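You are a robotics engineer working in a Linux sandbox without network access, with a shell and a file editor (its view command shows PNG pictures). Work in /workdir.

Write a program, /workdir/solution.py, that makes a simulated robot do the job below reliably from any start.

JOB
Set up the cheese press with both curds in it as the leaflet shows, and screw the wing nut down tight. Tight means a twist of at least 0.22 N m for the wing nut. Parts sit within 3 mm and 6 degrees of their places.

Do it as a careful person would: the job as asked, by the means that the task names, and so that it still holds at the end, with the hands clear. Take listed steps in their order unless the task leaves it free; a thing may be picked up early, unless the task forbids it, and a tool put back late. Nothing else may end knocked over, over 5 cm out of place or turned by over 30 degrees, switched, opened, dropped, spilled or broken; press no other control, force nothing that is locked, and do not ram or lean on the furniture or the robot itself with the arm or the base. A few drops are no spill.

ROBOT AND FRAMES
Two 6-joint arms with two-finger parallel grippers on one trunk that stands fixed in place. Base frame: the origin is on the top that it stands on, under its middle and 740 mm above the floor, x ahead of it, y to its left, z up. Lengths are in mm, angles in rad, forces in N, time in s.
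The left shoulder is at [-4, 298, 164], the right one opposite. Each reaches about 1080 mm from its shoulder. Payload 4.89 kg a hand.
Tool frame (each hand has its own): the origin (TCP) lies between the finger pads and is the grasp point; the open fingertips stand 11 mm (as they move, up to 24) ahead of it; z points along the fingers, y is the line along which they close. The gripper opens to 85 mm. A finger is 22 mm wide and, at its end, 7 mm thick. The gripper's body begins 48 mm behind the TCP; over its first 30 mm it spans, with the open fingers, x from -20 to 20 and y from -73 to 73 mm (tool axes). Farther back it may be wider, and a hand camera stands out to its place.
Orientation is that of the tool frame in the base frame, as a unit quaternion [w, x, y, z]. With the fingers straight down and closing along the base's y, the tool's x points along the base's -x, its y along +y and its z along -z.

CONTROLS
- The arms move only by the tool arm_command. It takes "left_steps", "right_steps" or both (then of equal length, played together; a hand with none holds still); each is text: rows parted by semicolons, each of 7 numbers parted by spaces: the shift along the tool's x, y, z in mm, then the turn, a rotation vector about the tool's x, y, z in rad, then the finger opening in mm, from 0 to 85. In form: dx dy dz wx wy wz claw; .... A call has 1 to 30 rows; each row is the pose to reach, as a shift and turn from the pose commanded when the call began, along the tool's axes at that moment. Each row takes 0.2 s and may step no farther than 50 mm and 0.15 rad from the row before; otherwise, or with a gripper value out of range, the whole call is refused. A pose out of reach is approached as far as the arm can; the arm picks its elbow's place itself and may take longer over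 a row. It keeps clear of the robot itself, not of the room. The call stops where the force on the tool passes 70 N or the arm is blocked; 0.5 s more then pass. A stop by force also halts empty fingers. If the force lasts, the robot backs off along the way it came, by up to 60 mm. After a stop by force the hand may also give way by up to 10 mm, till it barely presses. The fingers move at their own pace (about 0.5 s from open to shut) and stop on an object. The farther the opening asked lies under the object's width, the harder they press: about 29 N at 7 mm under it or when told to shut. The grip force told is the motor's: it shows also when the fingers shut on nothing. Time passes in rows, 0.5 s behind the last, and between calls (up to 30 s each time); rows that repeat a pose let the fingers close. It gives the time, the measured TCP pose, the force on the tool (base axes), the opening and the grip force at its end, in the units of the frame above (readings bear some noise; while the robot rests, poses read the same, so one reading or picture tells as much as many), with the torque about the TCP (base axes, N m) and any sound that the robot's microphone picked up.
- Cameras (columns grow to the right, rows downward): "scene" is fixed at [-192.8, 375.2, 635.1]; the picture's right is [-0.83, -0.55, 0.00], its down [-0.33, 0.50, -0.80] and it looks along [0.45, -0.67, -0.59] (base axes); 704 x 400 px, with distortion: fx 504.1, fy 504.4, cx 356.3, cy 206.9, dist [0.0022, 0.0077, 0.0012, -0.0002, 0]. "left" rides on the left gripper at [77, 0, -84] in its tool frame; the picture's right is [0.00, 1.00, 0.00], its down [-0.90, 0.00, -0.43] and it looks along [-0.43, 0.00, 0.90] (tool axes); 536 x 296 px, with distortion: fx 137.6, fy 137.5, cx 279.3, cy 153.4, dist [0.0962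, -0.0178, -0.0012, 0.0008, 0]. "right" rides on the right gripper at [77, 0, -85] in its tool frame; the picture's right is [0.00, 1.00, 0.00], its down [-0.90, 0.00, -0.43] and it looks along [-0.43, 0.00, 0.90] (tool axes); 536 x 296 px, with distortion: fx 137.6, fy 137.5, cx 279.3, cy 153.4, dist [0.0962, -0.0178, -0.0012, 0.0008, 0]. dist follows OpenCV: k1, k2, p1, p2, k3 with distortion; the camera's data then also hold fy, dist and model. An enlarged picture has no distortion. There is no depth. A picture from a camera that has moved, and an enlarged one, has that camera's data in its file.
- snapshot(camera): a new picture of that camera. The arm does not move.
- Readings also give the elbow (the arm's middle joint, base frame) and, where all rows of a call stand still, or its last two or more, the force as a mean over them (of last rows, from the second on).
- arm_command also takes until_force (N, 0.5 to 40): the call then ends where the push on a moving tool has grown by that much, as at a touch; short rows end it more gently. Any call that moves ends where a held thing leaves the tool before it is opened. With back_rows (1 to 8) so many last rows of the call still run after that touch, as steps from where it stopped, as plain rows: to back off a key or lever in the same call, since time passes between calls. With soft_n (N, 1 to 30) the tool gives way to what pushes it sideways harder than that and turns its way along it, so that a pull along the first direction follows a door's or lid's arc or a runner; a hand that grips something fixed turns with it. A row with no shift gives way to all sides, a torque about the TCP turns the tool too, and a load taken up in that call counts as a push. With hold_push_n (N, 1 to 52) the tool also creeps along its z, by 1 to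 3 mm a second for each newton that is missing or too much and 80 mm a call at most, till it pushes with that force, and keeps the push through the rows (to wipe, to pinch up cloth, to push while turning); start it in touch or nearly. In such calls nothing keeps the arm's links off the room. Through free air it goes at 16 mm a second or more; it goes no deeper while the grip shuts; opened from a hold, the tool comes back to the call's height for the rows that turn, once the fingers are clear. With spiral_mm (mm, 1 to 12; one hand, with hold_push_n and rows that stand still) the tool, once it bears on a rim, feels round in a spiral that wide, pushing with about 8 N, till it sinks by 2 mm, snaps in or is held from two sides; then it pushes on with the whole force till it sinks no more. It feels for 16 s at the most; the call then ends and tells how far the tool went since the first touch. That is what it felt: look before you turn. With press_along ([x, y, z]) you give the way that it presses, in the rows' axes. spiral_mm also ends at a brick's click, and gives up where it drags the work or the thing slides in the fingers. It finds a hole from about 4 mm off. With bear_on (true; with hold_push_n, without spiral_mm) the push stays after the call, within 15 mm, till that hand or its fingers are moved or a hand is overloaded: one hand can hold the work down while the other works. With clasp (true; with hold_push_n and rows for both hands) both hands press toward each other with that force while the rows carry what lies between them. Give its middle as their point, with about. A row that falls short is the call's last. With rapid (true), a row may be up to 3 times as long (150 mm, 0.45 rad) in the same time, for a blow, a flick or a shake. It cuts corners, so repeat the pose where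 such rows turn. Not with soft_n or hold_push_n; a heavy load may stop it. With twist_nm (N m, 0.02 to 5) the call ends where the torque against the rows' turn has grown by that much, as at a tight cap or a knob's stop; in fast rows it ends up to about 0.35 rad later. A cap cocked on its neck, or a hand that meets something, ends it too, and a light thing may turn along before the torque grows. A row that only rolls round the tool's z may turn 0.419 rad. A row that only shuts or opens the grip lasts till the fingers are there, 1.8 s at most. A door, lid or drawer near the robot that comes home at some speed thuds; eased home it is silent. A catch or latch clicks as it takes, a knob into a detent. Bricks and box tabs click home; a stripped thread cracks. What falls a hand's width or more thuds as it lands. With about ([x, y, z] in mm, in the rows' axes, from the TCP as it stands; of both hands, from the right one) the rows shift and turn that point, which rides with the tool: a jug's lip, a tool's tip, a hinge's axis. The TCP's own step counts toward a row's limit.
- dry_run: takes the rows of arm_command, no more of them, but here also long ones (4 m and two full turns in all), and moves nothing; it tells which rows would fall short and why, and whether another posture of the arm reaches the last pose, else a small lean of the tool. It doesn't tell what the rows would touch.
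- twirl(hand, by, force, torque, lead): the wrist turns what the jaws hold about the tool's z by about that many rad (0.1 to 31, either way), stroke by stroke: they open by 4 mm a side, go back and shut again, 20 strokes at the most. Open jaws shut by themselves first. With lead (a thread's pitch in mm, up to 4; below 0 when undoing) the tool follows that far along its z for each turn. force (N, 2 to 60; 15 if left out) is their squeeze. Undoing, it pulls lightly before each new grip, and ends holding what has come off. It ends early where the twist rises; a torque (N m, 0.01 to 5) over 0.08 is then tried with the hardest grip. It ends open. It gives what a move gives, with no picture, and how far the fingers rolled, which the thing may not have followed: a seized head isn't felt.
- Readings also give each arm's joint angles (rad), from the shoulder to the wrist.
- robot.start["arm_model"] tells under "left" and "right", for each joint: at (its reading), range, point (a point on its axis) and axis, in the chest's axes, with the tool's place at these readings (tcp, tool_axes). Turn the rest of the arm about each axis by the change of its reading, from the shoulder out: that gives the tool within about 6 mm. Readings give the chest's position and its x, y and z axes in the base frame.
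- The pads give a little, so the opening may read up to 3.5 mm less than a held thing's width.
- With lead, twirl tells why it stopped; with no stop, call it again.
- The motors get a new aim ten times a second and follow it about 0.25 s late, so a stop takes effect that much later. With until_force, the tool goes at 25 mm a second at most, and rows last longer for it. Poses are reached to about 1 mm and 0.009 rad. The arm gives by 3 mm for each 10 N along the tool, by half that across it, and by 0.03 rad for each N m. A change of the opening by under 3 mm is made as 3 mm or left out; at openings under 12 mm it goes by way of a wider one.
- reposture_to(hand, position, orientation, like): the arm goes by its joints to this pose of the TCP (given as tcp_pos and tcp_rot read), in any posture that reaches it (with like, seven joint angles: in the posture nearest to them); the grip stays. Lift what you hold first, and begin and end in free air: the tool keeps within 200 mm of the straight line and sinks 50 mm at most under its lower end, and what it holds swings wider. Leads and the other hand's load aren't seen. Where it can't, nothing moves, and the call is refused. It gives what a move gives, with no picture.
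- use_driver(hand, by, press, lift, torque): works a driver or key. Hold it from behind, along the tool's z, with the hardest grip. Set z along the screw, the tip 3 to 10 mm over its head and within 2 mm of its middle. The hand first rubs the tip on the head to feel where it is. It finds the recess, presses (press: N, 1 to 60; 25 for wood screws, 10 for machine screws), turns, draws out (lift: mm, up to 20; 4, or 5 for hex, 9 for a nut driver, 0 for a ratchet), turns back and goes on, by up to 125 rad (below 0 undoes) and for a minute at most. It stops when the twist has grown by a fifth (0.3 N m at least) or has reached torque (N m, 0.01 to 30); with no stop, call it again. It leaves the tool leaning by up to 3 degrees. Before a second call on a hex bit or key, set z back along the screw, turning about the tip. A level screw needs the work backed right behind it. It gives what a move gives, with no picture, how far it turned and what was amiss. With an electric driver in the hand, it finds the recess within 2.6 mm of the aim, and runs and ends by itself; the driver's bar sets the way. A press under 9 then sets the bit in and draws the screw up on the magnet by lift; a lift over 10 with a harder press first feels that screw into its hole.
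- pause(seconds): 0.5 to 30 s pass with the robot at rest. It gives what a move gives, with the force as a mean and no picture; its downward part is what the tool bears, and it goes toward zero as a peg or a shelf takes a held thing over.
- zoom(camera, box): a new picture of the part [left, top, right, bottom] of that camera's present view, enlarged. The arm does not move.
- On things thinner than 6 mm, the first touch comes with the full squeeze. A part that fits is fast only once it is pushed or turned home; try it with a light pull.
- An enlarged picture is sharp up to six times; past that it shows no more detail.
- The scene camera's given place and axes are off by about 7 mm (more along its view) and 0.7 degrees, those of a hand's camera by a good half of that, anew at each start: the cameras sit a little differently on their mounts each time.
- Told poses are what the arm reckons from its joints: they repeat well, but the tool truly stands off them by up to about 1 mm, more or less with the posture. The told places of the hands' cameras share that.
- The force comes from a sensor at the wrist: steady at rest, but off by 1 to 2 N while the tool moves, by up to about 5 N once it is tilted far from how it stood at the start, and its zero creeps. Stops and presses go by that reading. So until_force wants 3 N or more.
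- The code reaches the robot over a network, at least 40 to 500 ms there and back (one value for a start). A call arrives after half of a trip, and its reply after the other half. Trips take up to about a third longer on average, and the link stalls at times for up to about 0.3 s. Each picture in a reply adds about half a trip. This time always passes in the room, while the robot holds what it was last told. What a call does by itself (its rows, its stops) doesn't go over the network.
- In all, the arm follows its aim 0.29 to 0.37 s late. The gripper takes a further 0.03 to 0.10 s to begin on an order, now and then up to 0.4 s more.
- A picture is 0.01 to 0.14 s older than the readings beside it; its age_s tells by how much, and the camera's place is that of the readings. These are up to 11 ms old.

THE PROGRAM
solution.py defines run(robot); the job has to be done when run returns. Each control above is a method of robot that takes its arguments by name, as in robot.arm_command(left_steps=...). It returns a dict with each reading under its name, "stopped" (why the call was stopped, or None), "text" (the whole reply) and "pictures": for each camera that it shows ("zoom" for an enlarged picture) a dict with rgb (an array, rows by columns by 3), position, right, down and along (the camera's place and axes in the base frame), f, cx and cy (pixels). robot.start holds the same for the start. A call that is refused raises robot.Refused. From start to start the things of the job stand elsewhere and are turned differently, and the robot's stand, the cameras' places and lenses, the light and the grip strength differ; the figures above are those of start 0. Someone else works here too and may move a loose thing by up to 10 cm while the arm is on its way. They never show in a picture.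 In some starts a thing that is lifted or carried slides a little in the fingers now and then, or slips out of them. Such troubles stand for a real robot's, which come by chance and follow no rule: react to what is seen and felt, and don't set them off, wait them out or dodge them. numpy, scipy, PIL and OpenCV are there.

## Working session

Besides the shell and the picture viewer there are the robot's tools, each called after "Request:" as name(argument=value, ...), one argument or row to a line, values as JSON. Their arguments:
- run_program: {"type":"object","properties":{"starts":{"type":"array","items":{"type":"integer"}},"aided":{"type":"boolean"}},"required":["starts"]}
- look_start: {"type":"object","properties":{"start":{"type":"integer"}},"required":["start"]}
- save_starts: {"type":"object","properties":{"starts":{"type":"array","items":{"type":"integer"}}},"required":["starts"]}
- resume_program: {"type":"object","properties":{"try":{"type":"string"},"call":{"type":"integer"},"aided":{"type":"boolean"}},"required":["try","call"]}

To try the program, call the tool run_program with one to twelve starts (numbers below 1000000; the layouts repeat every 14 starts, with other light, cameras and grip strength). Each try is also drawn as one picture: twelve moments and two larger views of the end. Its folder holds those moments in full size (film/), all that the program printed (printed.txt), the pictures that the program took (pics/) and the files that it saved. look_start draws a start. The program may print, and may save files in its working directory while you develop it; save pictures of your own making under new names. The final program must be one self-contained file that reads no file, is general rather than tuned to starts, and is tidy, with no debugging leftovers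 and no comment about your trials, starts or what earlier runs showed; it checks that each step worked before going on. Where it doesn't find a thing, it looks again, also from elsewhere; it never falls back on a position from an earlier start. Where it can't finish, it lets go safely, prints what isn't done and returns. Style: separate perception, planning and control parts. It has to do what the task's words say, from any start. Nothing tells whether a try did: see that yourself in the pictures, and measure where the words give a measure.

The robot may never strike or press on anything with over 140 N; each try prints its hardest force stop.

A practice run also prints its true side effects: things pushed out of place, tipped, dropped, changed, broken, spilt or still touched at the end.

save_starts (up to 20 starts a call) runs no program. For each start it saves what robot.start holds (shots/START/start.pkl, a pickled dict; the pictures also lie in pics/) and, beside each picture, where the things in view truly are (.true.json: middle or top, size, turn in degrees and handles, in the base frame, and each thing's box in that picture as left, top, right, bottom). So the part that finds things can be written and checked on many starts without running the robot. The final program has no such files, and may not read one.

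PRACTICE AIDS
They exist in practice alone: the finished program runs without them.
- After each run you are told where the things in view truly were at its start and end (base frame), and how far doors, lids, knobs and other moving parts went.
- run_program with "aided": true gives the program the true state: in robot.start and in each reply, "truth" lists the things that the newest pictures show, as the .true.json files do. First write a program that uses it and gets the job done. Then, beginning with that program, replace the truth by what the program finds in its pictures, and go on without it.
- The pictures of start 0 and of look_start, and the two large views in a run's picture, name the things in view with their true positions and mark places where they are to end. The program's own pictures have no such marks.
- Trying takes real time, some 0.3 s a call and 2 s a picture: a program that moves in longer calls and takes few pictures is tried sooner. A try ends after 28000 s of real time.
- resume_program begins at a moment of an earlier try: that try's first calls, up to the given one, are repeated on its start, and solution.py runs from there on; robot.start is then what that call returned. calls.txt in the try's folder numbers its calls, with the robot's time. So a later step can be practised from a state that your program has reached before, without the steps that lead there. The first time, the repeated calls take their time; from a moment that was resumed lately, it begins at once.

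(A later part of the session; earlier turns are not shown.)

```bash
cd /workdir; cat src/s1b_scan.py
```

```text
# Colours as View.tints has them, less the table's: redness, blueness and brightness; then the leeway in hue.
COLOURS = {PRESS: (0.49, -0.38, -0.15, 0.13), PAN: (0.19, 0.09, -0.05, 0.16), MOULD: (0.20, 0.09, 0.25, 0.10),
           CURD: (0.23, 0.04, 0.65, 0.13), FOLLOWER: (0.40, -0.21, 0.05, 0.12), BAR: (0.46, -0.40, -0.55, 0.18),
           SPRING: (0.87, 0.00, -0.60, 0.30), WASHER: (0.30, 0.03, -0.05, 0.14), NUT: (0.40, -0.70, -0.60, 0.35),
           SLATE: (0.14, 0.19, 0.05, 0.08), PEG_BLOCK: (0.30, -0.12, -0.05, 0.10)}
PEG_TOP = 20.0   # where the washer waits
# The turns by which parts fall over.
FALLS = {MOULD: [Y * PI / 2], CURD: [Y * PI / 2], SPRING: [Y * PI / 2], FOLLOWER: [Y * 2.046, -Y * 2.046],
         NUT: [side * X * lean for lean in (2.12, PI / 2) for side in (1, -1)]}
CELL = 2.5
FOUND = 0.32   # the least agreement with the pictures at which a part counts as seen
ZENITH = np.array([0.1, 0.1, 1e5])


def table_colour(views):
    tints = np.vstack([view.tints[::4, ::4].reshape(-1, 3) for view in views])
    colour = np.median(tints[(tints[:, 0] < -0.07) & (tints[:, 1] < 0.02)], axis=0)
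    return np.median(tints[length(tints[:, :2] - colour[:2]) < 0.12], axis=0)


def is_table(tints):
    """Whether colours, less the table's, show the bare table."""
    return length(tints[..., :2]) < 0.125 - 0.04 * tints[..., 2].clip(-1.5, 0)


def likeness(shape, tints):
    *colour, leeway = COLOURS[shape]
    return np.exp(-0.5 * length((tints - np.float32(colour)) / np.float32([leeway, leeway, 0.7])) ** 2)


def face(shape, pose, eye):
    """Points on the side of a part that the eye sees, a little inside its outline."""
    points = shape.cloud[::len(shape.cloud) // 400 + 1]
    local_eye = apply(inverse(pose), eye)
    points = points[~shape.solid.hides(points, local_eye, -0.3)]
    depth = shape.solid.distance(points - 1.5 * unit(local_eye - points))
    return apply(pose, points[depth <= np.median(depth) + 0.1])


def surface_tints(part, views, table, screens=()):
    tints = [np.zeros((0, 3))]
    for view in views:
        points = face(part.shape, part.pose, view.eye)
        tints.append(view.tints[view.sample(points[view.sees(points, screens)])[0]] - table)
    return np.vstack(tints)


def right_way_up(mould, views, screens):
    """A mould's outline is the same both ways up, but its open end is lit more unevenly. Returns its pose."""
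    def openness(pose):
        points = apply(pose, np.vstack([ring(radius, MOULD.height)[0] for radius in (10, 20, 27.5)]))
        total = 0.0
        for view in views:
            seen = view.sees(points, screens)
            if seen.mean() > 0.7 and unit(view.eye - points.mean(axis=0)) @ pose[:3, 2] > 0.2:
                brightness = view.tints[view.sample(points[seen])[0]][:, 2]
                total += np.ptp(np.percentile(brightness, [8, 92])) - 0.33
        return total

    return max((mould.pose, MOULD.upended(mould.pose)), key=openness)


def on_table(shape):
    """The slack of a part that stands on the table."""
    return [5, 5, 0.4, 0, 0, 0.05 if shape.period else 0]


def above_table(part):
    """The part's pose, raised if it was measured to reach into the table."""
    return shift(z=max(-part.underside, 0)) @ part.pose


def stances(shape):
    """The ways in which a loose part may rest."""
    poses = [np.eye(4), shift(z=PEG_TOP)] if shape is WASHER else [np.eye(4)]
    for tipped in map(turn, FALLS.get(shape, ())):
        cloud = apply(tipped, shape.cloud)
        poses.append(shift(*-cloud.mean(axis=0)[:2], -cloud[:, 2].min()) @ tipped)
    return poses


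def kindred_stances(part):
    """The ways to rest at the part's place that are tipped to the same side as it is."""
    frame = placed([*part.cloud.mean(axis=0)[:2], 0], yaw_of(part.pose))
    return [frame @ stance for stance in stances(part.shape) if stance[2, :2] @ part.pose[2, :2] > 0.5]


def likely_poses(part):
    """Poses worth trying for a part: a nut may have turned about its own axis, or lie on its hub or its wings."""
    if part.shape is not NUT:
        return [part.pose]
    rolled = [part.pose @ turn(Z * angle) for angle in (0, 0.35, -0.35, 0.75)]
    return rolled + [pose @ turn(Z * angle) for pose in kindred_stances(part) for angle in (0, 0.33, -0.33)]


class Scan:
    """The table as a set of views shows it, on a grid of cells."""

    def __init__(self, views, table, least=FOUND):
        self.views, self.table, self.least = views, table, least
        x, y = np.meshgrid(np.arange(-120, 740, CELL), np.arange(-800, 340, CELL))
        self.cells = np.dstack([x, y, 0 * x])
        self.levels = {}
        self.bare = ndimage.binary_opening(self.shows_table(self.cells) > 0, np.ones((3, 3)))
        patches, _ = ndimage.label(self.bare)
        main = patches == np.bincount(patches[self.bare], minlength=2).argmax()
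        self.corners = cv2.boxPoints(cv2.minAreaRect(self.cells[main][:, :2].astype(np.float32)))
        self.top = self.region(self.corners)

    def region(self, points, grow=0.0):
        """The cells under the hull of the points."""
        mask = np.zeros(self.cells.shape[:2], np.uint8)
        corners = np.rint((points[:, :2] - self.cells[0, 0, :2]) / CELL).astype(np.int32)
        cv2.fillConvexPoly(mask, cv2.convexHull(corners), 1)
        return ndimage.distance_transform_edt(1 - mask) * CELL <= grow if mask.any() else mask > 0

    def shows_table(self, points):
        """How many views see the bare table through each point."""
        count = 0
        for view in self.views:
            index, seen = view.sample(points)
            count += seen & ndimage.binary_erosion(is_table(view.tints - self.table), np.ones((3, 3)))[index]
        return count

    def level(self, z):
        """For each cell at that height: the edge that the views agree on, with its angle doubled, and the colour."""
        if z not in self.levels:
            edges, tints, count = 0, 0, 0
            for view in self.views:
                pixels = view.project(self.cells + Z * z).astype(np.float32)
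                seen, tint, dx, dy = (cv2.remap(image, pixels, None, cv2.INTER_NEAREST)
                                      for image in (view.open, view.tints, *view.slopes))
                by_y, by_x = np.gradient(pixels, axis=(0, 1))
                along = by_x + 1j * by_y
                doubled = ((dx * along[..., :1] + dy * along[..., 1:]) ** 2).sum(axis=2)
                clear = np.maximum(np.sqrt((dx * dx + dy * dy).sum(axis=2)) - 1.5 * view.grain, 0)
                edges += seen * doubled / (abs(doubled) + 1e-12) * clear / (clear + 0.02)
                tints += seen[..., None] * (tint - self.table)
                count += seen.astype(np.float32)
            self.levels[z] = edges / (count + 1), tints / np.maximum(count, 1)[..., None]
        return self.levels[z]

    @staticmethod
    def gather(layer, points, weights):
        """For each cell, the weighted mean of layer(z) over the points, taken as offsets from the cell."""
        steps = np.rint(points[:, :2] / CELL).astype(int)
        reach, heights = abs(steps).max(), 8 * np.rint(points[:, 2] / 8).astype(int)
        total = 0
        for z in np.unique(heights):
            kernel = np.zeros((2 * reach + 1,) * 2, np.float32)
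            np.add.at(kernel, tuple((steps[heights == z] + reach).T[::-1]), weights[heights == z])
            total += cv2.filter2D(np.ascontiguousarray(layer(z)), -1, kernel, borderType=cv2.BORDER_CONSTANT)
        return total / len(points)

    def guesses(self, shape, stance, allowed, count):
        """The poses in that stance whose outline and colour from above match best, with their scores."""
        colour = functools.lru_cache(maxsize=None)(lambda z: likeness(shape, self.level(z)[1]))
        yaws = np.arange(0, PI if lean_of(stance) else shape.period or 0.01, np.clip(9 / shape.radius, 0.1, 0.4))
        eye = apply(inverse(stance), ZENITH)
        points, tangents = shape.outline(eye)
        points, tangents = apply(stance, points), tangents @ stance[:3, :3].T
        level = (points[:, 2] > 3) & (points[:, 2] < 70) & (abs(tangents[:, 2]) < 0.8)
        top = face(shape, stance, ZENITH)
        top = top[top[:, 2] < 70]
        low, high = top.min(axis=0) - 9, top.max(axis=0) + 9
        border = np.vstack([side for side, _ in rectangle(*(high - low)[:2] / 2, np.median(top[:, 2]))])
        patch = np.vstack([top, border + (low + high) * [0.5, 0.5, 0]])
        contrast = np.r_[np.full(len(top), 1 / len(top)), np.full(len(border), -1 / len(border))] * len(patch)
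        scores = []
        for yaw in yaws:
            doubled = -np.exp(2j * (np.arctan2(tangents[level, 1], tangents[level, 0]) + yaw))
            outline = apply(turn(Z * yaw), points[level])
            scores.append(self.gather(lambda z: self.level(z)[0].real, outline, doubled.real)
                          + self.gather(lambda z: self.level(z)[0].imag, outline, doubled.imag)
                          + 0.6 * self.gather(colour, apply(turn(Z * yaw), patch), contrast))
        best, turned = np.max(scores, axis=0) * allowed, np.argmax(scores, axis=0)
        found = []
        for _ in range(count):
            cell = np.unravel_index(best.argmax(), best.shape)
            found.append((best[cell], placed(self.cells[cell], yaws[turned[cell]]) @ stance))
            best[length(self.cells - self.cells[cell]) < min(shape.radius, 30)] = 0
        return found

    def calibrate(self):
        """Correct the camera's mount roughly, from the parts that are found even without that."""
        parts = [Part(shape, pose) for shape, count in ((PRESS, 1), (PAN, 1), (MOULD, 2))
                 for _, pose in self.guesses(shape, np.eye(4), self.top, count)]
        calibrate(self.views[0].mount, [(part, self.views, on_table(part.shape)) for part in parts])

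    def verify(self, shape, pose, screens, askew=False):
        """Fit a guess to the views. Returns how well outline and colour agree, and the part."""
        screens = [(solid, place) for solid, place in screens if flat_gap(place, pose) < 170]
        spin = min(3 / shape.radius, 0.2) if shape.period or lean_of(pose) > 0.5 else 0
        rise = 0.5 if shape in (PRESS, SLATE, PEG_BLOCK) else 4
        fitted, quality = fit(shape, pose, self.views, [2.5, 2.5, rise, 0, 0, spin], screens=screens)
        if askew or shape is CURD or (shape is NUT and lean_of(pose) > 0.5):
            tilt = min(4 / shape.radius, 0.12)
            leaning, better = fit(shape, fitted, self.views, [2.5, 2.5, 3, tilt, tilt, 3 * spin], screens=screens)
            if better > quality + 0.04:
                fitted, quality = leaning, better
        part = Part(shape, fitted)
        if shape is MOULD:
            part.pose = right_way_up(part, self.views, screens)
        tints = surface_tints(part, self.views, self.table, screens)
        if not len(tints) or part.underside < -6:
            return 0.0, part
        return quality * np.sqrt(np.median(likeness(shape, tints))), Part(shape, above_table(part))

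    def verify_press(self, pose, riders):
        """As verify, for the base with parts on it, whose poses count from its own. The large ones vouch for it."""
        def loaded(base):
            return [Part(part.shape, base @ part.pose) for part in riders]

        merit, press = self.verify(PRESS, pose, [part.screen for part in loaded(pose)])
        parts = [press, *loaded(press.pose)]
        merits = [self.verify(part.shape, part.pose, [other.screen for other in parts if other is not part])[0]
                  for part in parts if part.shape in (PAN, MOULD, BAR)]
        return max(merit, np.mean([merit, *merits])), press

    def find_press(self, before=None, built=()):
        """The press's pose, or None. built are the parts that were on it when it stood at the pose before."""
        poses, loads = [pose for _, pose in self.guesses(PRESS, np.eye(4), self.top, 3)], [[]]
        if before is not None:
            poses = [before, *(placed(pose[:3, 3], yaw_of(before) + wrapped(yaw_of(pose) - yaw_of(before), PI))
                               for pose in poses if flat_gap(pose, before) < 250)]
            riders = [Part(part.shape, inverse(before) @ part.pose) for part in built]
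            loads = [riders] if riders else [[], [Part(PAN, shift(z=BOARD_TOP))]]
        fits = [self.verify_press(pose, riders) for pose in poses for riders in loads]
        log("find", "press", fits)
        merit, press = max(fits, key=lambda entry: entry[0])
        return press.pose if merit > self.least else None

    def find(self, shape, count, known, hints=()):
        """Up to count parts of that shape, apart from the known ones. hints are further poses to try."""
        allowed, screens = self.top.copy(), [part.screen for part in known]
        for part in known:
            if part.shape not in (SLATE, PEG_BLOCK):
                allowed &= ~self.region(part.cloud, 5)
        guesses = [guess for stance in stances(shape) for guess in self.guesses(shape, stance, allowed, count + 2)]
        least = 0.6 * max(score for score, _ in guesses)
        fits = [self.verify(shape, pose, screens) for score, pose in guesses if score > least]
        fits += [self.verify(shape, pose, screens, askew=True) for pose in hints]
        log("find", shape.name, fits)
        found = []
        for merit, part in sorted(fits, key=lambda entry: -entry[0]):
            if merit > self.least and all(length(part.middle - other.middle) > 1.6 * shape.radius for other in found):
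                found.append(part)
        return found[:count]

    def clutter(self, known, robot):
        """Points on whatever else stands on the table, as tall as the views leave room for.

        robot is the capsules that stand on the table.
        """
        suspect = self.top & ~self.bare
        for part in known:
            suspect &= ~self.region(part.cloud, 7)
        points = self.cells[suspect]
        screens = [part.screen for part in known]
        seen = sum(view.sample(points)[1] & ~hidden(points, view.eye, screens, 4.0) for view in self.views)
        suspect[suspect] = (seen > 0) & (capsule_distance(points + 10 * Z, robot) > 25)
        suspect = ndimage.binary_dilation(ndimage.binary_opening(suspect, np.ones((4, 4))))[::3, ::3]
        columns = self.cells[::3, ::3][suspect][:, None] + np.arange(4, 290, 8.0)[:, None] * Z
        filled = np.logical_and.accumulate(self.shows_table(columns) == 0, axis=1)
        heights = np.zeros(suspect.shape, int)
        heights[suspect] = filled.sum(axis=1)
        buried = ndimage.minimum_filter(heights, 3)[suspect] - 1
        return columns[filled & (np.arange(filled.shape[1]) >= buried[:, None])]
```

```bash
cd /workdir; cat src/s2a_arm.py src/s2b_plan.py | head -330
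```

```text
# ======================================================================================
# PLANNING
# ======================================================================================

# The mast between the arms, as capsules: two end points and a radius.
MAST = np.array([(0, 0, 0, 0, 0, 60, 52), (-70, 0, 108, 66, 0, 108, 28), (5, 0, 105, -170, 0, 890, 22)], float)
JOINT_ROOM = 0.06   # a planned pose keeps this far from each joint's limit


def capsule_distance(points, capsules):
    """How far each point lies outside the nearest capsule."""
    start, axis = capsules[:, :3], capsules[:, 3:6] - capsules[:, :3]
    offset = points[:, None] - start
    share = np.clip((offset * axis).sum(axis=-1) / (axis * axis).sum(axis=-1), 0, 1)
    return (length(offset - share[..., None] * axis) - capsules[:, 6]).min(axis=1)


def beads(capsules, spacing=25.0):
    """Centres and radii of balls that fill the capsules."""
    centres = [np.linspace(c[:3], c[3:6], int(length(c[3:6] - c[:3]) / spacing) + 2) for c in capsules]
    return np.vstack(centres), np.concatenate([np.full(len(p), c[6]) for p, c in zip(centres, capsules)])


class Arm:
    """Kinematics of one arm with the elbow up and the wrist reaching outward."""

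    def __init__(self, start, hand):
        chain = start["arm_model"][hand]
        joints = np.array(chain["point"])[[0, 1, 3, 4, 5, 6]]
        self.limits = np.array(chain["range"])[[0, 1, 3, 4, 5, 6]]
        self.mirror = np.diag([1.0, 1.0 if hand == "right" else -1.0, 1.0, 1.0])
        self.foot = joints[0] + start["chest position"]
        across = np.array(chain["axis"][1])
        reach = [length(np.cross(b - a, across)) for a, b in zip(joints[1:3], joints[2:4])]
        self.upper, self.fore = reach
        self.side = abs((joints[4] - joints[0]) @ across)
        self.knuckle = abs((joints[5] - joints[4]) @ chain["axis"][5])
        self.hand = abs((chain["tcp"] - joints[4]) @ chain["axis"][6])

    def frames(self, joints):
        """Poses of the shoulder, the elbow, the two wrist joints and the tool."""
        swing, lift, bend, pitch, roll, twist = joints
        shoulder = turn(Z * swing)
        elbow = shoulder @ turn(Y * lift) @ shift(z=self.upper)
        wrist = elbow @ turn(Y * bend) @ shift(z=self.fore) @ turn(-Y * pitch)
        centre = wrist @ shift(self.knuckle, self.side)
        tool = centre @ turn(X * (PI / 2 - roll)) @ turn(Y * PI) @ turn(Z * twist) @ shift(z=self.hand)
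        return [shift(*self.foot) @ self.mirror @ frame @ self.mirror
                for frame in (shoulder, elbow, wrist, centre, tool)]

    def tool(self, joints):
        return self.frames(joints)[-1]

    def solve(self, tool, room=JOINT_ROOM):
        """The joint angles for a tool pose, or None where it isn't reached with that much room in each joint."""
        tool = self.mirror @ shift(*-self.foot) @ tool @ self.mirror
        centre = tool[:3, 3] - self.hand * tool[:3, 2]
        if length(centre[:2]) < self.side + 20:
            return None
        swing = np.arctan2(centre[1], centre[0]) - np.arcsin(self.side / length(centre[:2]))
        tool = turn(-Z * swing) @ tool
        approach = tool[:3, 2]
        dip = np.arctan2(-approach[0], -approach[2])
        roll = np.arccos(np.clip(approach[1], -1, 1))
        twist = yaw_of(inverse(turn(Y * dip) @ turn(X * (PI / 2 - roll)) @ turn(Y * PI)) @ tool)
        wrist = tool[:3, 3] - self.hand * approach - self.knuckle * turn(Y * dip)[:3, 0]
        cosine = (wrist[0] ** 2 + wrist[2] ** 2 - self.upper ** 2 - self.fore ** 2) / (2 * self.upper * self.fore)
        if abs(cosine) > 0.97:
            return None
        bend = np.arccos(cosine)
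        lift = np.arctan2(wrist[0], wrist[2]) - np.arctan2(self.fore * np.sin(bend), self.upper + self.fore * cosine)
        joints = np.array([swing, lift, bend, lift + bend - dip, roll, twist])
        inside = (joints > self.limits[:, 0] + room) & (joints < self.limits[:, 1] - room)
        return joints if inside.all() and 0.35 < roll < PI - 0.35 else None

    def sweep(self, start, goal):
        """Poses from start to goal: a straight line if it is short, else by the joints. None if out of reach."""
        first, last = self.solve(start, -JOINT_ROOM), self.solve(goal, 0.0)
        if first is None or last is None:
            return None
        count = int(max(length((goal - start)[:3, 3]) / 25, abs(last - first).max() / 0.15)) + 1
        if count <= 7 and length(rotation_of(inverse(start) @ goal)) < 0.5:
            return [between(start, goal, k / count) for k in range(1, count + 1)]
        return [self.tool(first + (last - first) * k / count) for k in range(1, count)] + [goal]

    def capsules(self, joints):
        """The links: the first four up to the elbow, the last three the wrist."""
        shoulder, elbow, wrist, centre, tool = self.frames(joints)
        inward = Y * self.mirror[1, 1]

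        def link(frame, start, other, end, radius):
            return [*apply(frame, start), *apply(other, end), radius]

        return np.array([link(shoulder, -150 * Z, shoulder, 20 * Z, 62),
                         link(shoulder, 38 * inward, shoulder, 158 * inward, 60),
                         link(shoulder, 138 * inward, elbow, 138 * inward, 50),
                         link(elbow, 27 * inward, elbow, 147 * inward, 55),
                         link(elbow, 7 * inward, wrist, 7 * inward, 38),
                         link(wrist, -13 * inward, wrist, 127 * inward, 40),
                         link(wrist, self.side * inward - 10 * X, centre, 10 * X, 40),
                         link(tool, -(self.hand + 20) * Z, tool, -165 * Z, 40)])


CAMERA = shift(77, 0, -84.5) @ turn(-Y * np.arcsin(0.43)) @ turn(Z * PI / 2)   # roughly, in the tool frame
HAND_SKIN = gripper(OPEN)[1].surface(25.0)
ARM_BERTH = 22.0   # the robot keeps its arms this much farther from each other than from the mast
LOW = 45.0   # up to this height the pictures overstate what lies about


class Space:
    """Tells how much room the right arm has among a set of things.

    table is the corners of the table's top, and balks are tool poses that the arm has failed to reach.
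    lenience narrows the wider margins.
    """

    def __init__(self, arm, fixtures, table, solid_points, low_points, balks, lenience=0.0):
        self.arm, self.fixtures, self.table, self.solid, self.low = arm, fixtures, table, solid_points, low_points
        self.balks = balks
        self.least = -lenience * np.array([0, 1, 0, 1, 1, 1, 0])
        self.tall = solid_points[solid_points[:, 2] > 70][::3]

    def floor_plan(self, level=-np.inf):
        """A function that tells how far points lie, seen from above, from all that is higher than level."""
        things = np.vstack([self.solid, self.low])
        tree = cKDTree(things[things[:, 2] > level, :2])
        return lambda points: tree.query(points[..., :2])[0]

    def inland(self, point):
        """How far a point lies within the part of the table where the hand works well."""
        x, y = point[:2]
        reach, behind_mast = length([x, y] - self.arm.foot[:2]), 120 + 0.4 * max(y, 0) - x
        return min(cv2.pointPolygonTest(self.table, (x, y), True) - 70, np.hypot(x, y) - 190,
                   reach - 270, 700 - reach, -behind_mast)

    def spare(self, tool, opening, load=None, joint_room=JOINT_ROOM):
        """The room beyond the least that is allowed: all but the last entry have to be above zero.

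        load is a held part, with its pose in the tool frame. The last entry is for low clutter.
        """
        joints = self.arm.solve(tool, joint_room)
        if joints is None:
            return np.full(8, -100.0)
        back, (tips, body, _) = inverse(tool), gripper(round(opening))

        def gap(solid, points, frame=back):
            local = apply(frame, points)
            low, high = solid.bounds
            local = local[((local > low - 30) & (local < high + 30)).all(axis=1)]
            return min(solid.distance(local).min(initial=30), 30)

        links, skin = self.arm.capsules(joints), apply(tool, HAND_SKIN)
        centres, radii = beads(links[4:])
        wrist = radii >= 40
        own = min(capsule_distance(skin, links[:3]).min(),
                  (capsule_distance(centres[wrist], links[:3]) - radii[wrist]).min())
        every, every_radii = beads(links[2:], 40)
        fixed = min(capsule_distance(skin, self.fixtures).min(),
                    (capsule_distance(every, self.fixtures) - every_radii).min() - 15)
        reach = min(capsule_distance(self.tall, links[4:]).min(initial=99), (centres[:, 2] - radii).min() - LOW)
        floor = min(apply(tool, tips.corners)[:, 2].min() + 1.5 * length(tool[:2, 2]) - 0.7, skin[:, 2].min() - 8)
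        carried, low = 30.0, min(gap(tips, self.low), gap(body, self.low))
        if load:
            pose, cloud = tool @ load.pose, apply(tool, load.cloud[::7])
            carried = min(gap(load.shape.solid, self.solid, inverse(pose)), cloud[:, 2].min(),
                          capsule_distance(cloud, np.vstack([links[:3], self.fixtures])).min())
            low = min(low, gap(load.shape.solid, self.low, inverse(pose)))
        return np.array([gap(tips, self.solid) - 0.8, gap(body, self.solid) - 4.5, floor, reach - 12,
                         own - 33, fixed - 15, carried, low])

    def discomfort(self, tools, opening):
        """A cost for standing at all these poses; infinite where one of them isn't allowed."""
        cost = 0.0
        for tool in tools:
            spare = self.spare(tool, opening)
            if (spare[:-1] < self.least).any():
                return np.inf
            shunned = sum(4 * np.exp(-(separation(tool, balk) / 100) ** 2) for balk in self.balks)
            cost = max(cost, np.exp(-spare / 10).clip(0, 3).sum() + 0.03 * self.arm.solve(tool)[5] ** 2 + shunned)
        return cost

    def route(self, start, goal, opening, load=None):
        """Legs from start to goal, each a list of poses, no higher than they need to be; None if there is no way."""
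        ends = [(tool, self.spare(tool, opening, load, -JOINT_ROOM)) for tool in (start, goal)]
        if ends[1][1][:-1].min() < -3.5 or self.arm.solve(start, -JOINT_ROOM) is None:
            return None

        def roomy(tool, margin):
            """Whether there is the margin, or close to one of the ends at least the room that there is at that end."""
            needs = [np.minimum([15, 15, 15, 10, 0, 10, 15, 15], margin)]
            for end, spare in ends:
                gap = flat_gap(end, tool)
                needs.append(np.maximum(spare + 0.01 * margin * gap, np.minimum(spare + 0.15 * gap, 0)) - 1)
            return (self.spare(tool, opening, load, -JOINT_ROOM) >= np.min(needs, axis=0)).all()

        def raised(tool, height, aside):
            """The pose at that height, moved away from the arm's foot and the mast if it is near them."""
            offsets = (tool[:3, 3] - [self.arm.foot, np.zeros(3)]) * [1, 1, 0]
            away = unit((offsets / length(offsets)[:, None] ** 4).sum(axis=0)) * (length(offsets).min() < 330)
            return shift(*away * aside + Z * max(height - tool[2, 3], 0)) @ tool

        def rise(a, b):
            count = int(length(a[:3, 3] - b[:3, 3]) / 15) + 1
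            return [between(a, b, k / count) for k in range(1, count + 1)]

        lowest = min(start[2, 3], goal[2, 3])
        if flat_gap(start, goal) > 130:   # things may have been moved since they were seen
            hang = max((tool[2, 3] - apply(tool, load.cloud)[:, 2].min() for tool in (start, goal) if load), default=0)
            lowest = max(lowest, MOULD.height + 12 + hang if load else ROD_TOP + 50)
        heights = np.arange(lowest, max(lowest + 1, 430), 30)
        for margin, aside, height in itertools.product((15, 4, 0.5), (0, 70, 180), heights):
            a, b = raised(start, height, aside), raised(goal, height, aside)
            legs = [rise(start, a), self.arm.sweep(a, b), rise(b, goal)]
            if legs[1] and all(roomy(tool, margin) for tool in [*legs[1][::3], *itertools.chain(*legs)]):
                return legs
        return None


@dataclass
class Hold:
    """A way to hold a part: the point between the pads, and how far the fingertips reach past it.

    With a heading of zero the fingers close along the part's y. aside moves them along their own width.
    roll is how far the part is apt to turn about its own axis between the pads.
    """
    width: float
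    opening: float
    point: tuple
    bite: float
    cost: float = 0.0
    aside: float = 0.0
    heading: float = 0.0
    roll: float = 0.006

    def tool(self, tilt):
        """The tool's pose in the part's frame."""
        return tool_down(self.point, self.heading, tilt) @ shift(self.aside, 0, self.bite - finger_reach(self.width))


HOLDS = {
    PAN: [Hold(2, 15, (x, y, z), 2.4, cost) for y in (-41, 41)
          for x, z, cost in ((13.6, 12.4, 0), (-13.6, 12.4, 0), (30, 13, 3), (-30, 13, 4))],
    MOULD: [Hold(65, OPEN, (0, 0, 52), 10)],
    CURD: [Hold(55, 76, (0, 0, 35), 5), Hold(55, 76, (0, 0, 24), 8, 6)],
    FOLLOWER: [Hold(22, 44, (0, 0, 34), 10), Hold(22, 44, (0, 0, 32), 5, 3)],
    BAR: [Hold(30, 52, (x, 0, z), bite, cost + shallow) for z, bite, shallow in ((9, 6, 0), (11, 3, 2))
          for x, cost in ((0, 0), (28, 1), (-28, 2))],
    SPRING: [Hold(19, 40, (0, 0, 18), 8), Hold(19, 40, (0, 0, 18), 3, 1), Hold(19, 40, (0, 0, 15), 0, 2)],
    WASHER: [Hold(28, 46, (0, 0, 2), 3.5), Hold(28, 46, (0, 0, 2), 1.1, 1)],
    NUT: [Hold(18, 36, (0, 0, 6), 3.3, roll=0.15), Hold(18, 36, (0, 0, 9), 2, 1, roll=0.15)],
}
# For righting a part. A nut is held by its wing tips, by a slanting hand with the pads' corners.
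RIGHTING_HOLDS = {
    MOULD: [*HOLDS[MOULD], Hold(65, OPEN, (0, 0, 14), 10, 2)],
    NUT: [Hold(43, 58, (0, 0, 14.5), bite, cost, aside) for aside, bite, cost in ((0, 4, 0), (7.5, 3.5, 1), (-7.5, 3.5, 1))],
}
SAFE_LEAN = {MOULD: 0.65, CURD: 0.6, FOLLOWER: 0.7, NUT: 0.62}   # from here a part falls back on its foot
TILTS = (0.0, 0.25, -0.25, 0.45, -0.45, 0.65, -0.65, 0.8, -0.8, -0.95)
STEEP_TILTS = (1.25, 1.4, -1.4, -1.57)                 # with these a tipped part can still be stood on its edge
CARRYING_TILTS = (1.57, -1.25, 2.0, -2.0, 2.4, -2.4)   # with these it is not righted in one go
STEEPEST = {PAN: 0.25, NUT: 0.45}                      # these parts are not seated by a hand that tilts more
STANDOFF = 45.0
WING_ROOM = 60.0   # the opening at which the fingers pass round the nut's wings


@dataclass(eq=False)
class Seat:
    """Where a part belongs on the press. The heights are those of its underside."""
    shape: Shape
    offset: float   # along the board, from the rod
    level: float    # when it is home
    entry: float    # where it first meets what guides it

    def home(self, press):
        return press @ shift(self.offset, 0, self.level)


@dataclass
class Grasp:
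    hold: Hold
    part: np.ndarray   # the part's pose, in the guise that tool refers to
    tool: np.ndarray   # the tool's pose in the part's frame
    cost: float
    direct: bool = False   # whether the part can be seated as it is then held

    @property
    def opening(self):
        return self.hold.opening

    @property
    def tools(self):
        return [self.part @ self.tool]


@dataclass
class Push:
    """A stroke of the fingertips, for a part that can't be gripped as it lies."""
    opening: float
    part: np.ndarray      # the part's pose before
    outcome: np.ndarray   # and after
    tools: list
    cost: float
    width: float = 0.0    # if given, the fingers close lightly on the part, which is so wide


def backed(tool, distance):
    return tool @ shift(z=-distance)


def from_above(tool):
    """Whether the hand comes from above, with its fingers closing about level."""
    return abs(tool[2, 1]) < 0.25 and tool[2, 2] < -0.3


def holds_for(part):
    """The ways to hold a part as it rests now, the last ones for a tight spot."""
    holds = HOLDS[part.shape]
    if part.tipped and part.shape in RIGHTING_HOLDS:
        level = np.arctan2(part.pose[2, 1], part.pose[2, 0]) if part.shape.period else 0.0
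        holds = [replace(hold, heading=level) for hold in RIGHTING_HOLDS[part.shape]]
    return holds + [replace(hold, opening=hold.width + 7, cost=hold.cost + 3) for hold in holds if part.shape is not PAN]


def touches(tool, opening, points):
    local = apply(inverse(tool), points)
    return min(solid.distance(local).min() for solid in gripper(round(opening))) < 0.5
```

```bash
cd /workdir; cat src/s2a_arm.py src/s2b_plan.py | tail -n +331; cat src/s3_control.py
```

```text
def cheapest(plans):
    return min((plan for plan in plans if plan and np.isfinite(plan.cost)), key=lambda plan: plan.cost, default=None)


def way_to_take(space, part, hold, tilt):
    """The roomiest grasp with that hold and tilt, or None."""
    grip = hold.tool(tilt)
    if touches(grip, hold.opening, part.shape.cloud):
        return None
    best = Grasp(hold, part.pose, grip, np.inf)
    for pose in part.shape.guises(part.pose):
        tool = pose @ grip
        if from_above(tool):
            cost = space.discomfort([tool, backed(tool, STANDOFF)], hold.opening)
            cost += hold.cost + 2 * abs(tilt) + 2 * (1 + tool[2, 2]) + 3 * abs(tool[2, 1])
            if cost < best.cost and (space.spare(tool, hold.width)[[0, 2]] > [-1, 0]).all():
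                best = Grasp(hold, pose, grip, cost)
    return best if np.isfinite(best.cost) else None


def ways_to_take(space, part, tilts=TILTS):
    return filter(None, (way_to_take(space, part, hold, tilt) for tilt in tilts for hold in holds_for(part)))


def can_take(space, part):
    return any(ways_to_take(space, part, TILTS + STEEP_TILTS + CARRYING_TILTS))


def release_pose(shape, target, grip, rim, opening):
    """Where the tool lets go: with the part at the target, or higher if the fingers would meet a rim."""
    tool = target @ grip
    tips = apply(tool, gripper(round(opening))[0].corners)[:, 2].min()
    return shift(z=max(rim + 1.5 - tips, 0) if shape is CURD else 0) @ tool


def way_to_set(space, shape, target, entry, hold, grip, any_yaw=False):
    """The cost and the guise of the target in which the hand has most room all the way down."""
    best, opening = (np.inf, None), min(hold.opening, hold.width + 12)
    for pose in [target @ turn(Z * k * PI / 8) for k in range(16)] if any_yaw else shape.guises(target):
        if from_above(pose @ grip):
            tool = release_pose(shape, pose, grip, entry, hold.width)
            top = shift(z=entry + 10 - target[2, 3]) @ pose @ grip
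            cost = space.discomfort([tool, between(tool, top, 0.5), top, shift(z=30) @ tool], opening)
            if cost < best[0]:
                best = cost, pose
    return best


def screwed(pose, axis, angle):
    """The pose after a clockwise turn by that angle down the thread, which stands at axis."""
    return shift(z=-PITCH * angle / (2 * PI)) @ axis @ turn(-Z * angle) @ inverse(axis) @ pose


def way_to_screw(space, poses, grip):
    """Of the nut's poses, the one from which the hand turns it farthest and with most room, and that angle."""
    best = np.inf, None, 0.0
    for pose in poses:
        cost, wrist = 0.0, None
        for angle in np.linspace(0, PI, 9):
            tool = screwed(pose @ grip, pose, angle)
            cost = max(cost, space.discomfort([tool], WING_ROOM))
            if not np.isfinite(cost) or (angle and space.arm.solve(tool)[5] < wrist):
                break
            wrist = space.arm.solve(tool)[5]
            if angle and cost - 3 * angle < best[0]:
                best = cost - 3 * angle, pose, angle
    return best[1:]


def is_home(shape, pose, home):
    """Whether a measured pose is the home pose, with a margin for the measure's error."""
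    error = min((inverse(home) @ guise for guise in shape.guises(pose)), key=lambda e: length(rotation_of(e)))
    middle = Z * shape.height / 2
    x, y, z = apply(error, middle) - middle
    play = 5.0 if shape in (CURD, FOLLOWER, SPRING) else 2.5   # a wall or the rod keeps these in place
    return np.hypot(x, y) < play and -4.5 < z < 2.2 and lean_of(error) < 0.085 and (
        shape not in (PAN, BAR) or abs(yaw_of(error)) < 0.06)


def choose_grasp(space, part, seat, press):
    """The best grasp for a loose part, if possible one that also serves to seat it; None if there is none."""
    shape, direct, indirect = part.shape, [], []
    for tilt, hold in itertools.product(TILTS, holds_for(part)):
        if any(grasp.cost < hold.cost + 2 * abs(tilt) + 1 for grasp in direct):
            continue
        grasp = way_to_take(space, part, hold, tilt)
        indirect.append(grasp)
        if grasp and not (abs(tilt) > STEEPEST.get(shape, PI) or part.tipped and shape in (CURD, NUT)):
            cost, _ = way_to_set(space, shape, seat.home(press), seat.entry, hold, grasp.tool, shape is NUT)
            direct.append(replace(grasp, cost=grasp.cost + cost / 2, direct=True))
    return (cheapest(direct) or cheapest(indirect) or cheapest(ways_to_take(space, part, STEEP_TILTS))
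            or cheapest(ways_to_take(space, part, CARRYING_TILTS)))


def way_to_push(space, part, bearing, path, outcome, opening=8.0, edge=11.0, quarters=(0, 1, 2, 3)):
    """The roomiest stroke in which an edge of the fingertips follows a path, or None.

    The path's poses count from under the part's middle, with x toward bearing. The edge lies that
    far ahead of the fingers' middle. quarters are the turns of the hand that will do.
    """
    frame, pushes = placed([*part.middle[:2], part.underside], bearing), []
    for heading, tilt in itertools.product(np.array(quarters) * PI / 2, TILTS[:7]):
        hand = tool_down([0, 0, 0], heading, tilt) @ shift(edge * np.cos(heading), 0, -finger_reach(opening))
        tools = [frame @ pose @ hand for pose in path]
        if not touches(tools[0], opening, part.cloud):
            cost = space.discomfort([*tools, backed(tools[0], STANDOFF), backed(tools[-1], STANDOFF)], opening)
            pushes.append(Push(opening, part.pose, outcome, tools, cost + max(PI - lean_of(tool) for tool in tools)))
    return cheapest(pushes)


def way_to_flatten(space, nut):
    """A nut that lies on its hub rolls out of a grip: press both its wings down on the table."""
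    bearing = np.arctan2(nut.pose[1, 2], nut.pose[0, 2])
    outcome = shift(*6 * nut.pose[:2, 2]) @ kindred_stances(nut)[0]
    return way_to_push(space, nut, bearing, [shift(3.5, 0, 24), shift(12.2, 0, 2.5)], outcome, 28, -11, (0, 2))


def way_to_roll(space, curd):
    """A lying curd swings in a gentle grip: raise one end till it falls on the other, with what turn there is room for."""
    for angle, sign in itertools.product((PI / 3, PI / 6, 0), (1, -1)):
        way = sign * curd.pose[:2, 2]
        path = [shift(-12, 0, 24 + 18 * share) @ turn(Y * angle * share) for share in np.linspace(0, 1, 5)]
        outcome = shift(*curd.middle[:2] + 14 * way, curd.underside)
        push = way_to_push(space, curd, np.arctan2(way[1], way[0]), path, outcome, 70, 0, (0, 2))
        if push:
            return replace(push, width=HOLDS[CURD][0].width)
    return None


def way_to_rake(space, part):
    """A straight stroke that brings a part out of a tight spot, or None."""
    room, cloud, options = space.floor_plan(part.underside + 3), part.cloud[::5], []

    def openness(point):
        return min(room(point) - 110, space.inland(point), 0)

    for bearing in np.arange(0, 2 * PI, PI / 16):
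        way = turn(Z * bearing)[:3, 0]
        for distance in itertools.takewhile(lambda d: room(cloud + d * way).min() > 3.6, range(30, 160, 20)):
            gain = openness(part.middle + distance * way) - openness(part.middle) - distance / 8
            options.append((gain, bearing, distance, way))
    for gain, bearing, distance, way in sorted(options, key=lambda option: -option[0]):
        back = ((cloud - part.middle) @ way).min()
        path = [shift(back + ahead, 0, 8) for ahead in (-11, distance / 3, 2 * distance / 3, distance, distance - 5)]
        push = gain > 5 and way_to_push(space, part, bearing, path, shift(*distance * way) @ part.pose)
        if push:
            return push
    return None


def choose_plan(space, part, seat, press):
    """The next thing to do to a loose part: a Grasp, a Push, or None if the hand can't get at it."""
    if part.shape is NUT and part.tipped and lean_of(part.pose) < 1.85:
        return way_to_flatten(space, part) or way_to_rake(space, part)
    roll = part.shape is CURD and part.tipped and way_to_roll(space, part)
    return roll or choose_grasp(space, part, seat, press) or way_to_rake(space, part)


def vantages(space, tool, opening, load, target, screens, through=False):
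    """Two poses near tool and turned like it that together show best where the target is.

    With through, the second one is tool itself.
    """
    level = turn(Z * yaw_of(tool))[:3, :3]
    offsets = [level @ step for step in itertools.product((0, -70, -35, 35, 70), (0, -75, 75), (0, 35, 70))]
    poses, knowledge = [], []
    for offset in offsets:
        pose = shift(*offset) @ tool
        if offset.any() and min(space.spare(shift(z=z) @ pose, opening, load)[:-1].min() for z in (0, 60)) < 5:
            continue
        camera = pose @ CAMERA
        points = apply(target.pose, target.shape.outline(apply(inverse(target.pose), camera[:3, 3]))[0])
        local = apply(inverse(camera), points)
        own = [(gripper(round(opening))[2], pose)] + ([(load.shape.solid, pose @ load.pose)] if load else [])
        seen = (abs(local[:, :2]) < [1.3, 0.85] * local[:, 2:]).all(axis=1)
        seen &= ~hidden(points, camera[:3, 3], [*own, *screens], 2.0)
        ray = target.middle - camera[:3, 3]
        poses.append(pose)
        knowledge.append(seen.mean() ** 2 * (np.eye(3) - np.outer(unit(ray), unit(ray))) * (200 / length(ray)) ** 2)

    def doubt(pair):
        a, b = pair
        spread = np.diag(np.linalg.inv(knowledge[a] + knowledge[b] + 0.01 * np.eye(3))) @ [1, 1, 0.4]
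        return np.log(spread) + (flat_gap(poses[a], poses[b]) + 1.5 * length((poses[b] - tool)[:3, 3])) / 600

    pairs = itertools.product(range(len(poses)), range(1 if through else len(poses)))
    return [poses[k] for k in min(pairs, key=doubt)]


def ways_to_rest(part, grip):
    """How a held part may be put on the table, the best way first, each with the yaws that are worth trying.

    It stands upright; or it leans so little that it rights itself; or it lies, the nearer to upright the better.
    """
    shape = part.shape
    yield np.eye(4), shape.period or 0.1
    slant = min(SAFE_LEAN.get(shape, 0.38), PI - lean_of(grip))
    leans = [turn(side * grip[:3, 1] * slant) for side in (-1, 1)]
    halfway = [pose for pose in stances(shape)[1:2] if lean_of(pose) < lean_of(part.pose) - 0.3]
    for pose in (min(leans, key=lambda lean: (lean @ grip)[2, 2]), *halfway, part.pose):
        tipped = Part(shape, pose)
        yield shift(*-tipped.middle[:2], -tipped.underside) @ pose, 2 * PI


def settled(shape, pose):
    """The part as it comes to rest when it is let go on the table in that pose."""
    if not Part(shape, pose).tipped:
        foot = min(pose, shape.upended(pose), key=lambda end: end[2, 3])
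        pose = placed(foot[:3, 3], yaw_of(foot))
    return Part(shape, shift(z=-Part(shape, pose).underside) @ pose)


def is_handy(space, part):
    """Whether an upright part can be taken in a plain way, or a lying one be righted even if it turns a little."""
    if not part.tipped:
        return any(way_to_take(space, part, hold, 0.0) for hold in holds_for(part) if hold.cost <= 1)
    turned = (Part(part.shape, spun(part, angle)) for angle in (0, 0.4, -0.4))
    return all(any(ways_to_take(space, each, STEEP_TILTS + TILTS)) for each in turned)


def free_spot(space, part, hold, grip, press):
    """A pose just over the bare table where the hand can let go of a held part, if possible to take it again well."""
    shape, room = part.shape, space.floor_plan()
    spots = np.array([(x, y, 2.5) for x in range(120, 500, 20) for y in range(-480, 200, 20)])
    spots = spots[[space.inland(spot) > 0 for spot in spots]]
    detour = length(spots - part.pose[:3, 3]) + length(spots - press[:3, 3])
    best = spots[np.argsort(detour / 40 - room(spots).clip(0, shape.radius + 50))[:60]]
    for picky, (stance, period), spot in itertools.product((True, False), ways_to_rest(part, grip), best):
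        drop = max(-apply(stance @ grip, gripper(round(hold.width))[0].corners)[:, 2].min() - 1, 0)
        for yaw in np.arange(0, period, PI / 6):
            pose = placed(spot + drop * Z, yaw) @ stance
            if room(apply(pose, shape.cloud)).min() > 12 and (drop < 3 or not picky):
                _, pose = way_to_set(space, shape, pose, pose[2, 3], hold, grip)
                if pose is not None and (not picky or is_handy(space, settled(shape, pose))):
                    return pose
    return None


def feelers(spacing, rings):
    """Level shifts at which to try for a hole: none at first, then rings round that place."""
    return np.vstack([np.zeros(3), *(ring(k * spacing, 0, count=6 * k)[0] for k in range(1, rings + 1))])


# ======================================================================================
# CONTROL
# ======================================================================================

SERVO_ERROR = np.diag([0.5, 0.5, 0.5, 0.003, 0.003, 0.003]) ** 2   # of a reached pose's shift and turn


class Trouble(Exception):
    """A step did not go as it should; it may be tried again."""


class Slipped(Trouble):
    """The held part left the fingers."""


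def nearest_on(path, pose):
    """The stretch of the path that passes nearest to the pose, and the nearest pose on it."""
    candidates = []
    for a, b in zip(path, path[1:]):
        row, reached = (np.r_[step[:3, 3], 150 * rotation_of(step)] for step in (inverse(a) @ b, inverse(a) @ pose))
        candidates.append(between(a, b, np.clip(row @ reached / (row @ row + 1e-9), 0, 1)))
    return min(enumerate(candidates), key=lambda candidate: separation(candidate[1], pose))


def paced(start, leg, step):
    """Poses along the leg, at most step mm apart, that begin and end gently."""
    path = [start, *leg]
    sizes = [max(length(b[:3, 3] - a[:3, 3]) / step, length(rotation_of(inverse(a) @ b)) / 0.13, 1e-6)
             for a, b in zip(path, path[1:])]
    marks = np.r_[0, np.cumsum(sizes)]
    if marks[-1] < 0.005:
        return []
    strides = np.r_[0.5, np.ones(int(np.ceil(marks[-1])) - 1), 0.5] if step > 5 else np.ones(int(np.ceil(marks[-1])))
    poses = []
    for mark in np.cumsum(strides) / strides.sum() * marks[-1]:
        k = min(np.searchsorted(marks, mark), len(sizes))
        poses.append(between(path[k - 1], path[k], (mark - marks[k - 1]) / sizes[k - 1]))
    return poses


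class Hand:
    """One of the robot's hands. Rows count from its commanded pose, so it keeps track of that as aim."""

    def __init__(self, robot, side):
        self.robot, self.side = robot, side
        self.lens = robot.start["pictures"][side]
        self.note(robot.start)
        self.reset_aim()
        self.opening = min(self.width, OPEN)
        self.holding = self.firm = False
        self.balks = []   # the goals of moves that did not get through
        self.camera = inverse(self.pose) @ camera_pose(self.lens)

    def note(self, reply):
        def reading(name):
            return np.array(reply[f"{self.side}_{name}"], float)

        w, x, y, z = reading("tcp_rot")
        self.pose = shift(*reading("tcp_pos")) @ turn(Rotation.from_quat([x, y, z, w]).as_rotvec())
        self.joints = reading("joint angles")[[0, 1, 3, 4, 5, 6]]
        self.width, self.squeeze = float(reading("grip_width")), float(reading("grip_force"))
        self.force, self.torque = reading("force"), reading("wrist_torque")

    def reset_aim(self):
        """Take the measured pose for the commanded one. doubt is the aim's covariance about the point pivot."""
        self.aim, self.pivot, self.doubt = self.pose, self.pose[:3, 3], 4 * SERVO_ERROR

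    def correct_aim(self):
        """Weigh the aim against the pose at which the hand came to rest, as a Kalman filter does."""
        lever = np.eye(6)
        lever[:3, 3:] = np.cross(self.aim[:3, 3] - self.pivot, np.eye(3))
        doubt = lever @ self.doubt @ lever.T + SERVO_ERROR / 16
        gain = doubt @ np.linalg.inv(doubt + SERVO_ERROR)
        change = gain @ np.r_[(self.pose - self.aim)[:3, 3], rotation_of(self.pose @ inverse(self.aim))]
        self.pivot, self.doubt = self.aim[:3, 3] + change[:3], doubt - gain @ doubt
        self.aim = shift(*self.pivot) @ turn(change[3:]) @ shift(*-self.aim[:3, 3]) @ self.aim

    def rows(self, poses):
        steps = [inverse(self.aim) @ pose for pose in poses]
        text = ";".join(" ".join(f"{v:.5f}" for v in (*s[:3, 3], *rotation_of(s), self.opening)) for s in steps)
        return {f"{self.side}_steps": text}

    def play(self, poses, **options):
        """Run through the poses, a row each. Returns why the robot stopped early, or None."""
        while poses:
            swept = np.cumsum([length(rotation_of(inverse(a) @ b)) for a, b in zip([self.aim, *poses], poses)])
            count = int(np.clip((swept < PI + 0.003).sum(), 1, 30))
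            start, rows, poses = self.aim, poses[:count], poses[count:]
            reply = self.robot.arm_command(**self.rows(rows), **options)
            self.note(reply)
            stop = reply["stopped"]
            row, self.aim = nearest_on([start, *rows], self.pose) if stop else (count, rows[-1])
            allowance = 6 + 0.6 * length(self.force) + 0.01 * length(self.aim[:3, 3] - self.pivot)
            if "now the measured" in (stop or "") or separation(self.aim, self.pose) > allowance:
                self.reset_aim()
                stop = stop or "the arm fell short"
            if self.holding and self.firm and (self.squeeze < 0.7 or self.width < 1.2):
                self.holding = False
                raise Slipped("the part slipped out of the fingers")
            if stop and "left the tool" in stop:   # a light grip sets this off too; a picture will tell
                rest = [*rows[row:], *poses]
                poses = [*paced(self.aim, rest[:1], 20.0), *rest[1:]]
            elif stop:
                return stop
        return None

    def move(self, *legs, step=40.0):
        """Move through free air along the legs and come to rest. If the arm is held up, it goes back a little."""
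        path = [self.aim]
        for leg in legs:
            path += paced(path[-1], leg, step)
        if len(path) == 1:
            return
        stop = self.play([*path[1:], path[-1], path[-1]])
        if stop:
            self.balks.append(path[-1])
            row, _ = nearest_on(path, self.pose)
            self.play(paced(self.aim, path[row::-1][:3], 15.0))
            raise Trouble(f"the arm did not get through ({stop})")
        self.correct_aim()

    def feel(self, leg, speed, force=4.0):
        """Go along the leg at that speed (mm/s) until something is touched. True if it was."""
        return bool(self.play([*paced(self.aim, leg, speed * 0.2), leg[-1]], until_force=force))

    def set_fingers(self, opening):
        self.opening = float(np.clip(opening, 0, OPEN))
        self.play([self.aim, self.aim])

    def grip(self, width):
        """Close on a thing of that width. True if it is held."""
        self.set_fingers(width - 8)
        self.holding = self.firm = max(width - 3.6, 1.4) < self.width < width + 2.5 and self.squeeze > 8
        return self.holding

    def cradle(self, width):
        """Close on a soft thing just enough to carry it, well short of a dent. True if that was done.

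        So light a grip hardly shows in the readings; only a picture tells whether it holds.
        """
        for _ in range(4):
            self.set_fingers(width - 5.3)
            if self.width < width - 3.7:
                self.holding, self.firm = True, False
                break
            self.set_fingers(width + 2)
        return self.holding

    def release(self, opening):
        self.holding = False
        self.set_fingers(opening)

    def picture(self, points=None):
        """An enlarged picture that shows these points; without them, all that lies clear of the fingers."""
        height, width = self.lens["rgb"].shape[:2]
        centre = np.array([self.lens["cx"], self.lens["cy"]])
        if points is None:
            box = [centre[0] - 0.27 * width, 0, centre[0] + 0.27 * width, 0.54 * height]
        else:
            local = apply(inverse(self.pose @ self.camera), points)
            flat = (local[:, :2] / np.maximum(local[:, 2:], 10)).clip(-1.8, 1.8)
            square = (flat ** 2).sum(axis=1, keepdims=True).clip(0, 3.5)
            k1, k2 = self.lens["dist"][:2]
            pixels = centre + self.lens["f"] * flat * (1 + k1 * square + k2 * square ** 2)
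            low, high = pixels.min(axis=0), pixels.max(axis=0)
            size = np.array([width, height])
            half = size / 2 * np.clip(((high - low + 12) / size).max(), 1 / 6, 1)
            middle = np.clip((low + high) / 2, half, size - half)
            box = [*(middle - half), *(middle + half)]
        picture = self.robot.zoom(camera=self.side, box=[int(round(v)) for v in box])["pictures"]["zoom"]
        self.pose = camera_pose(picture) @ inverse(self.camera)
        return picture
```

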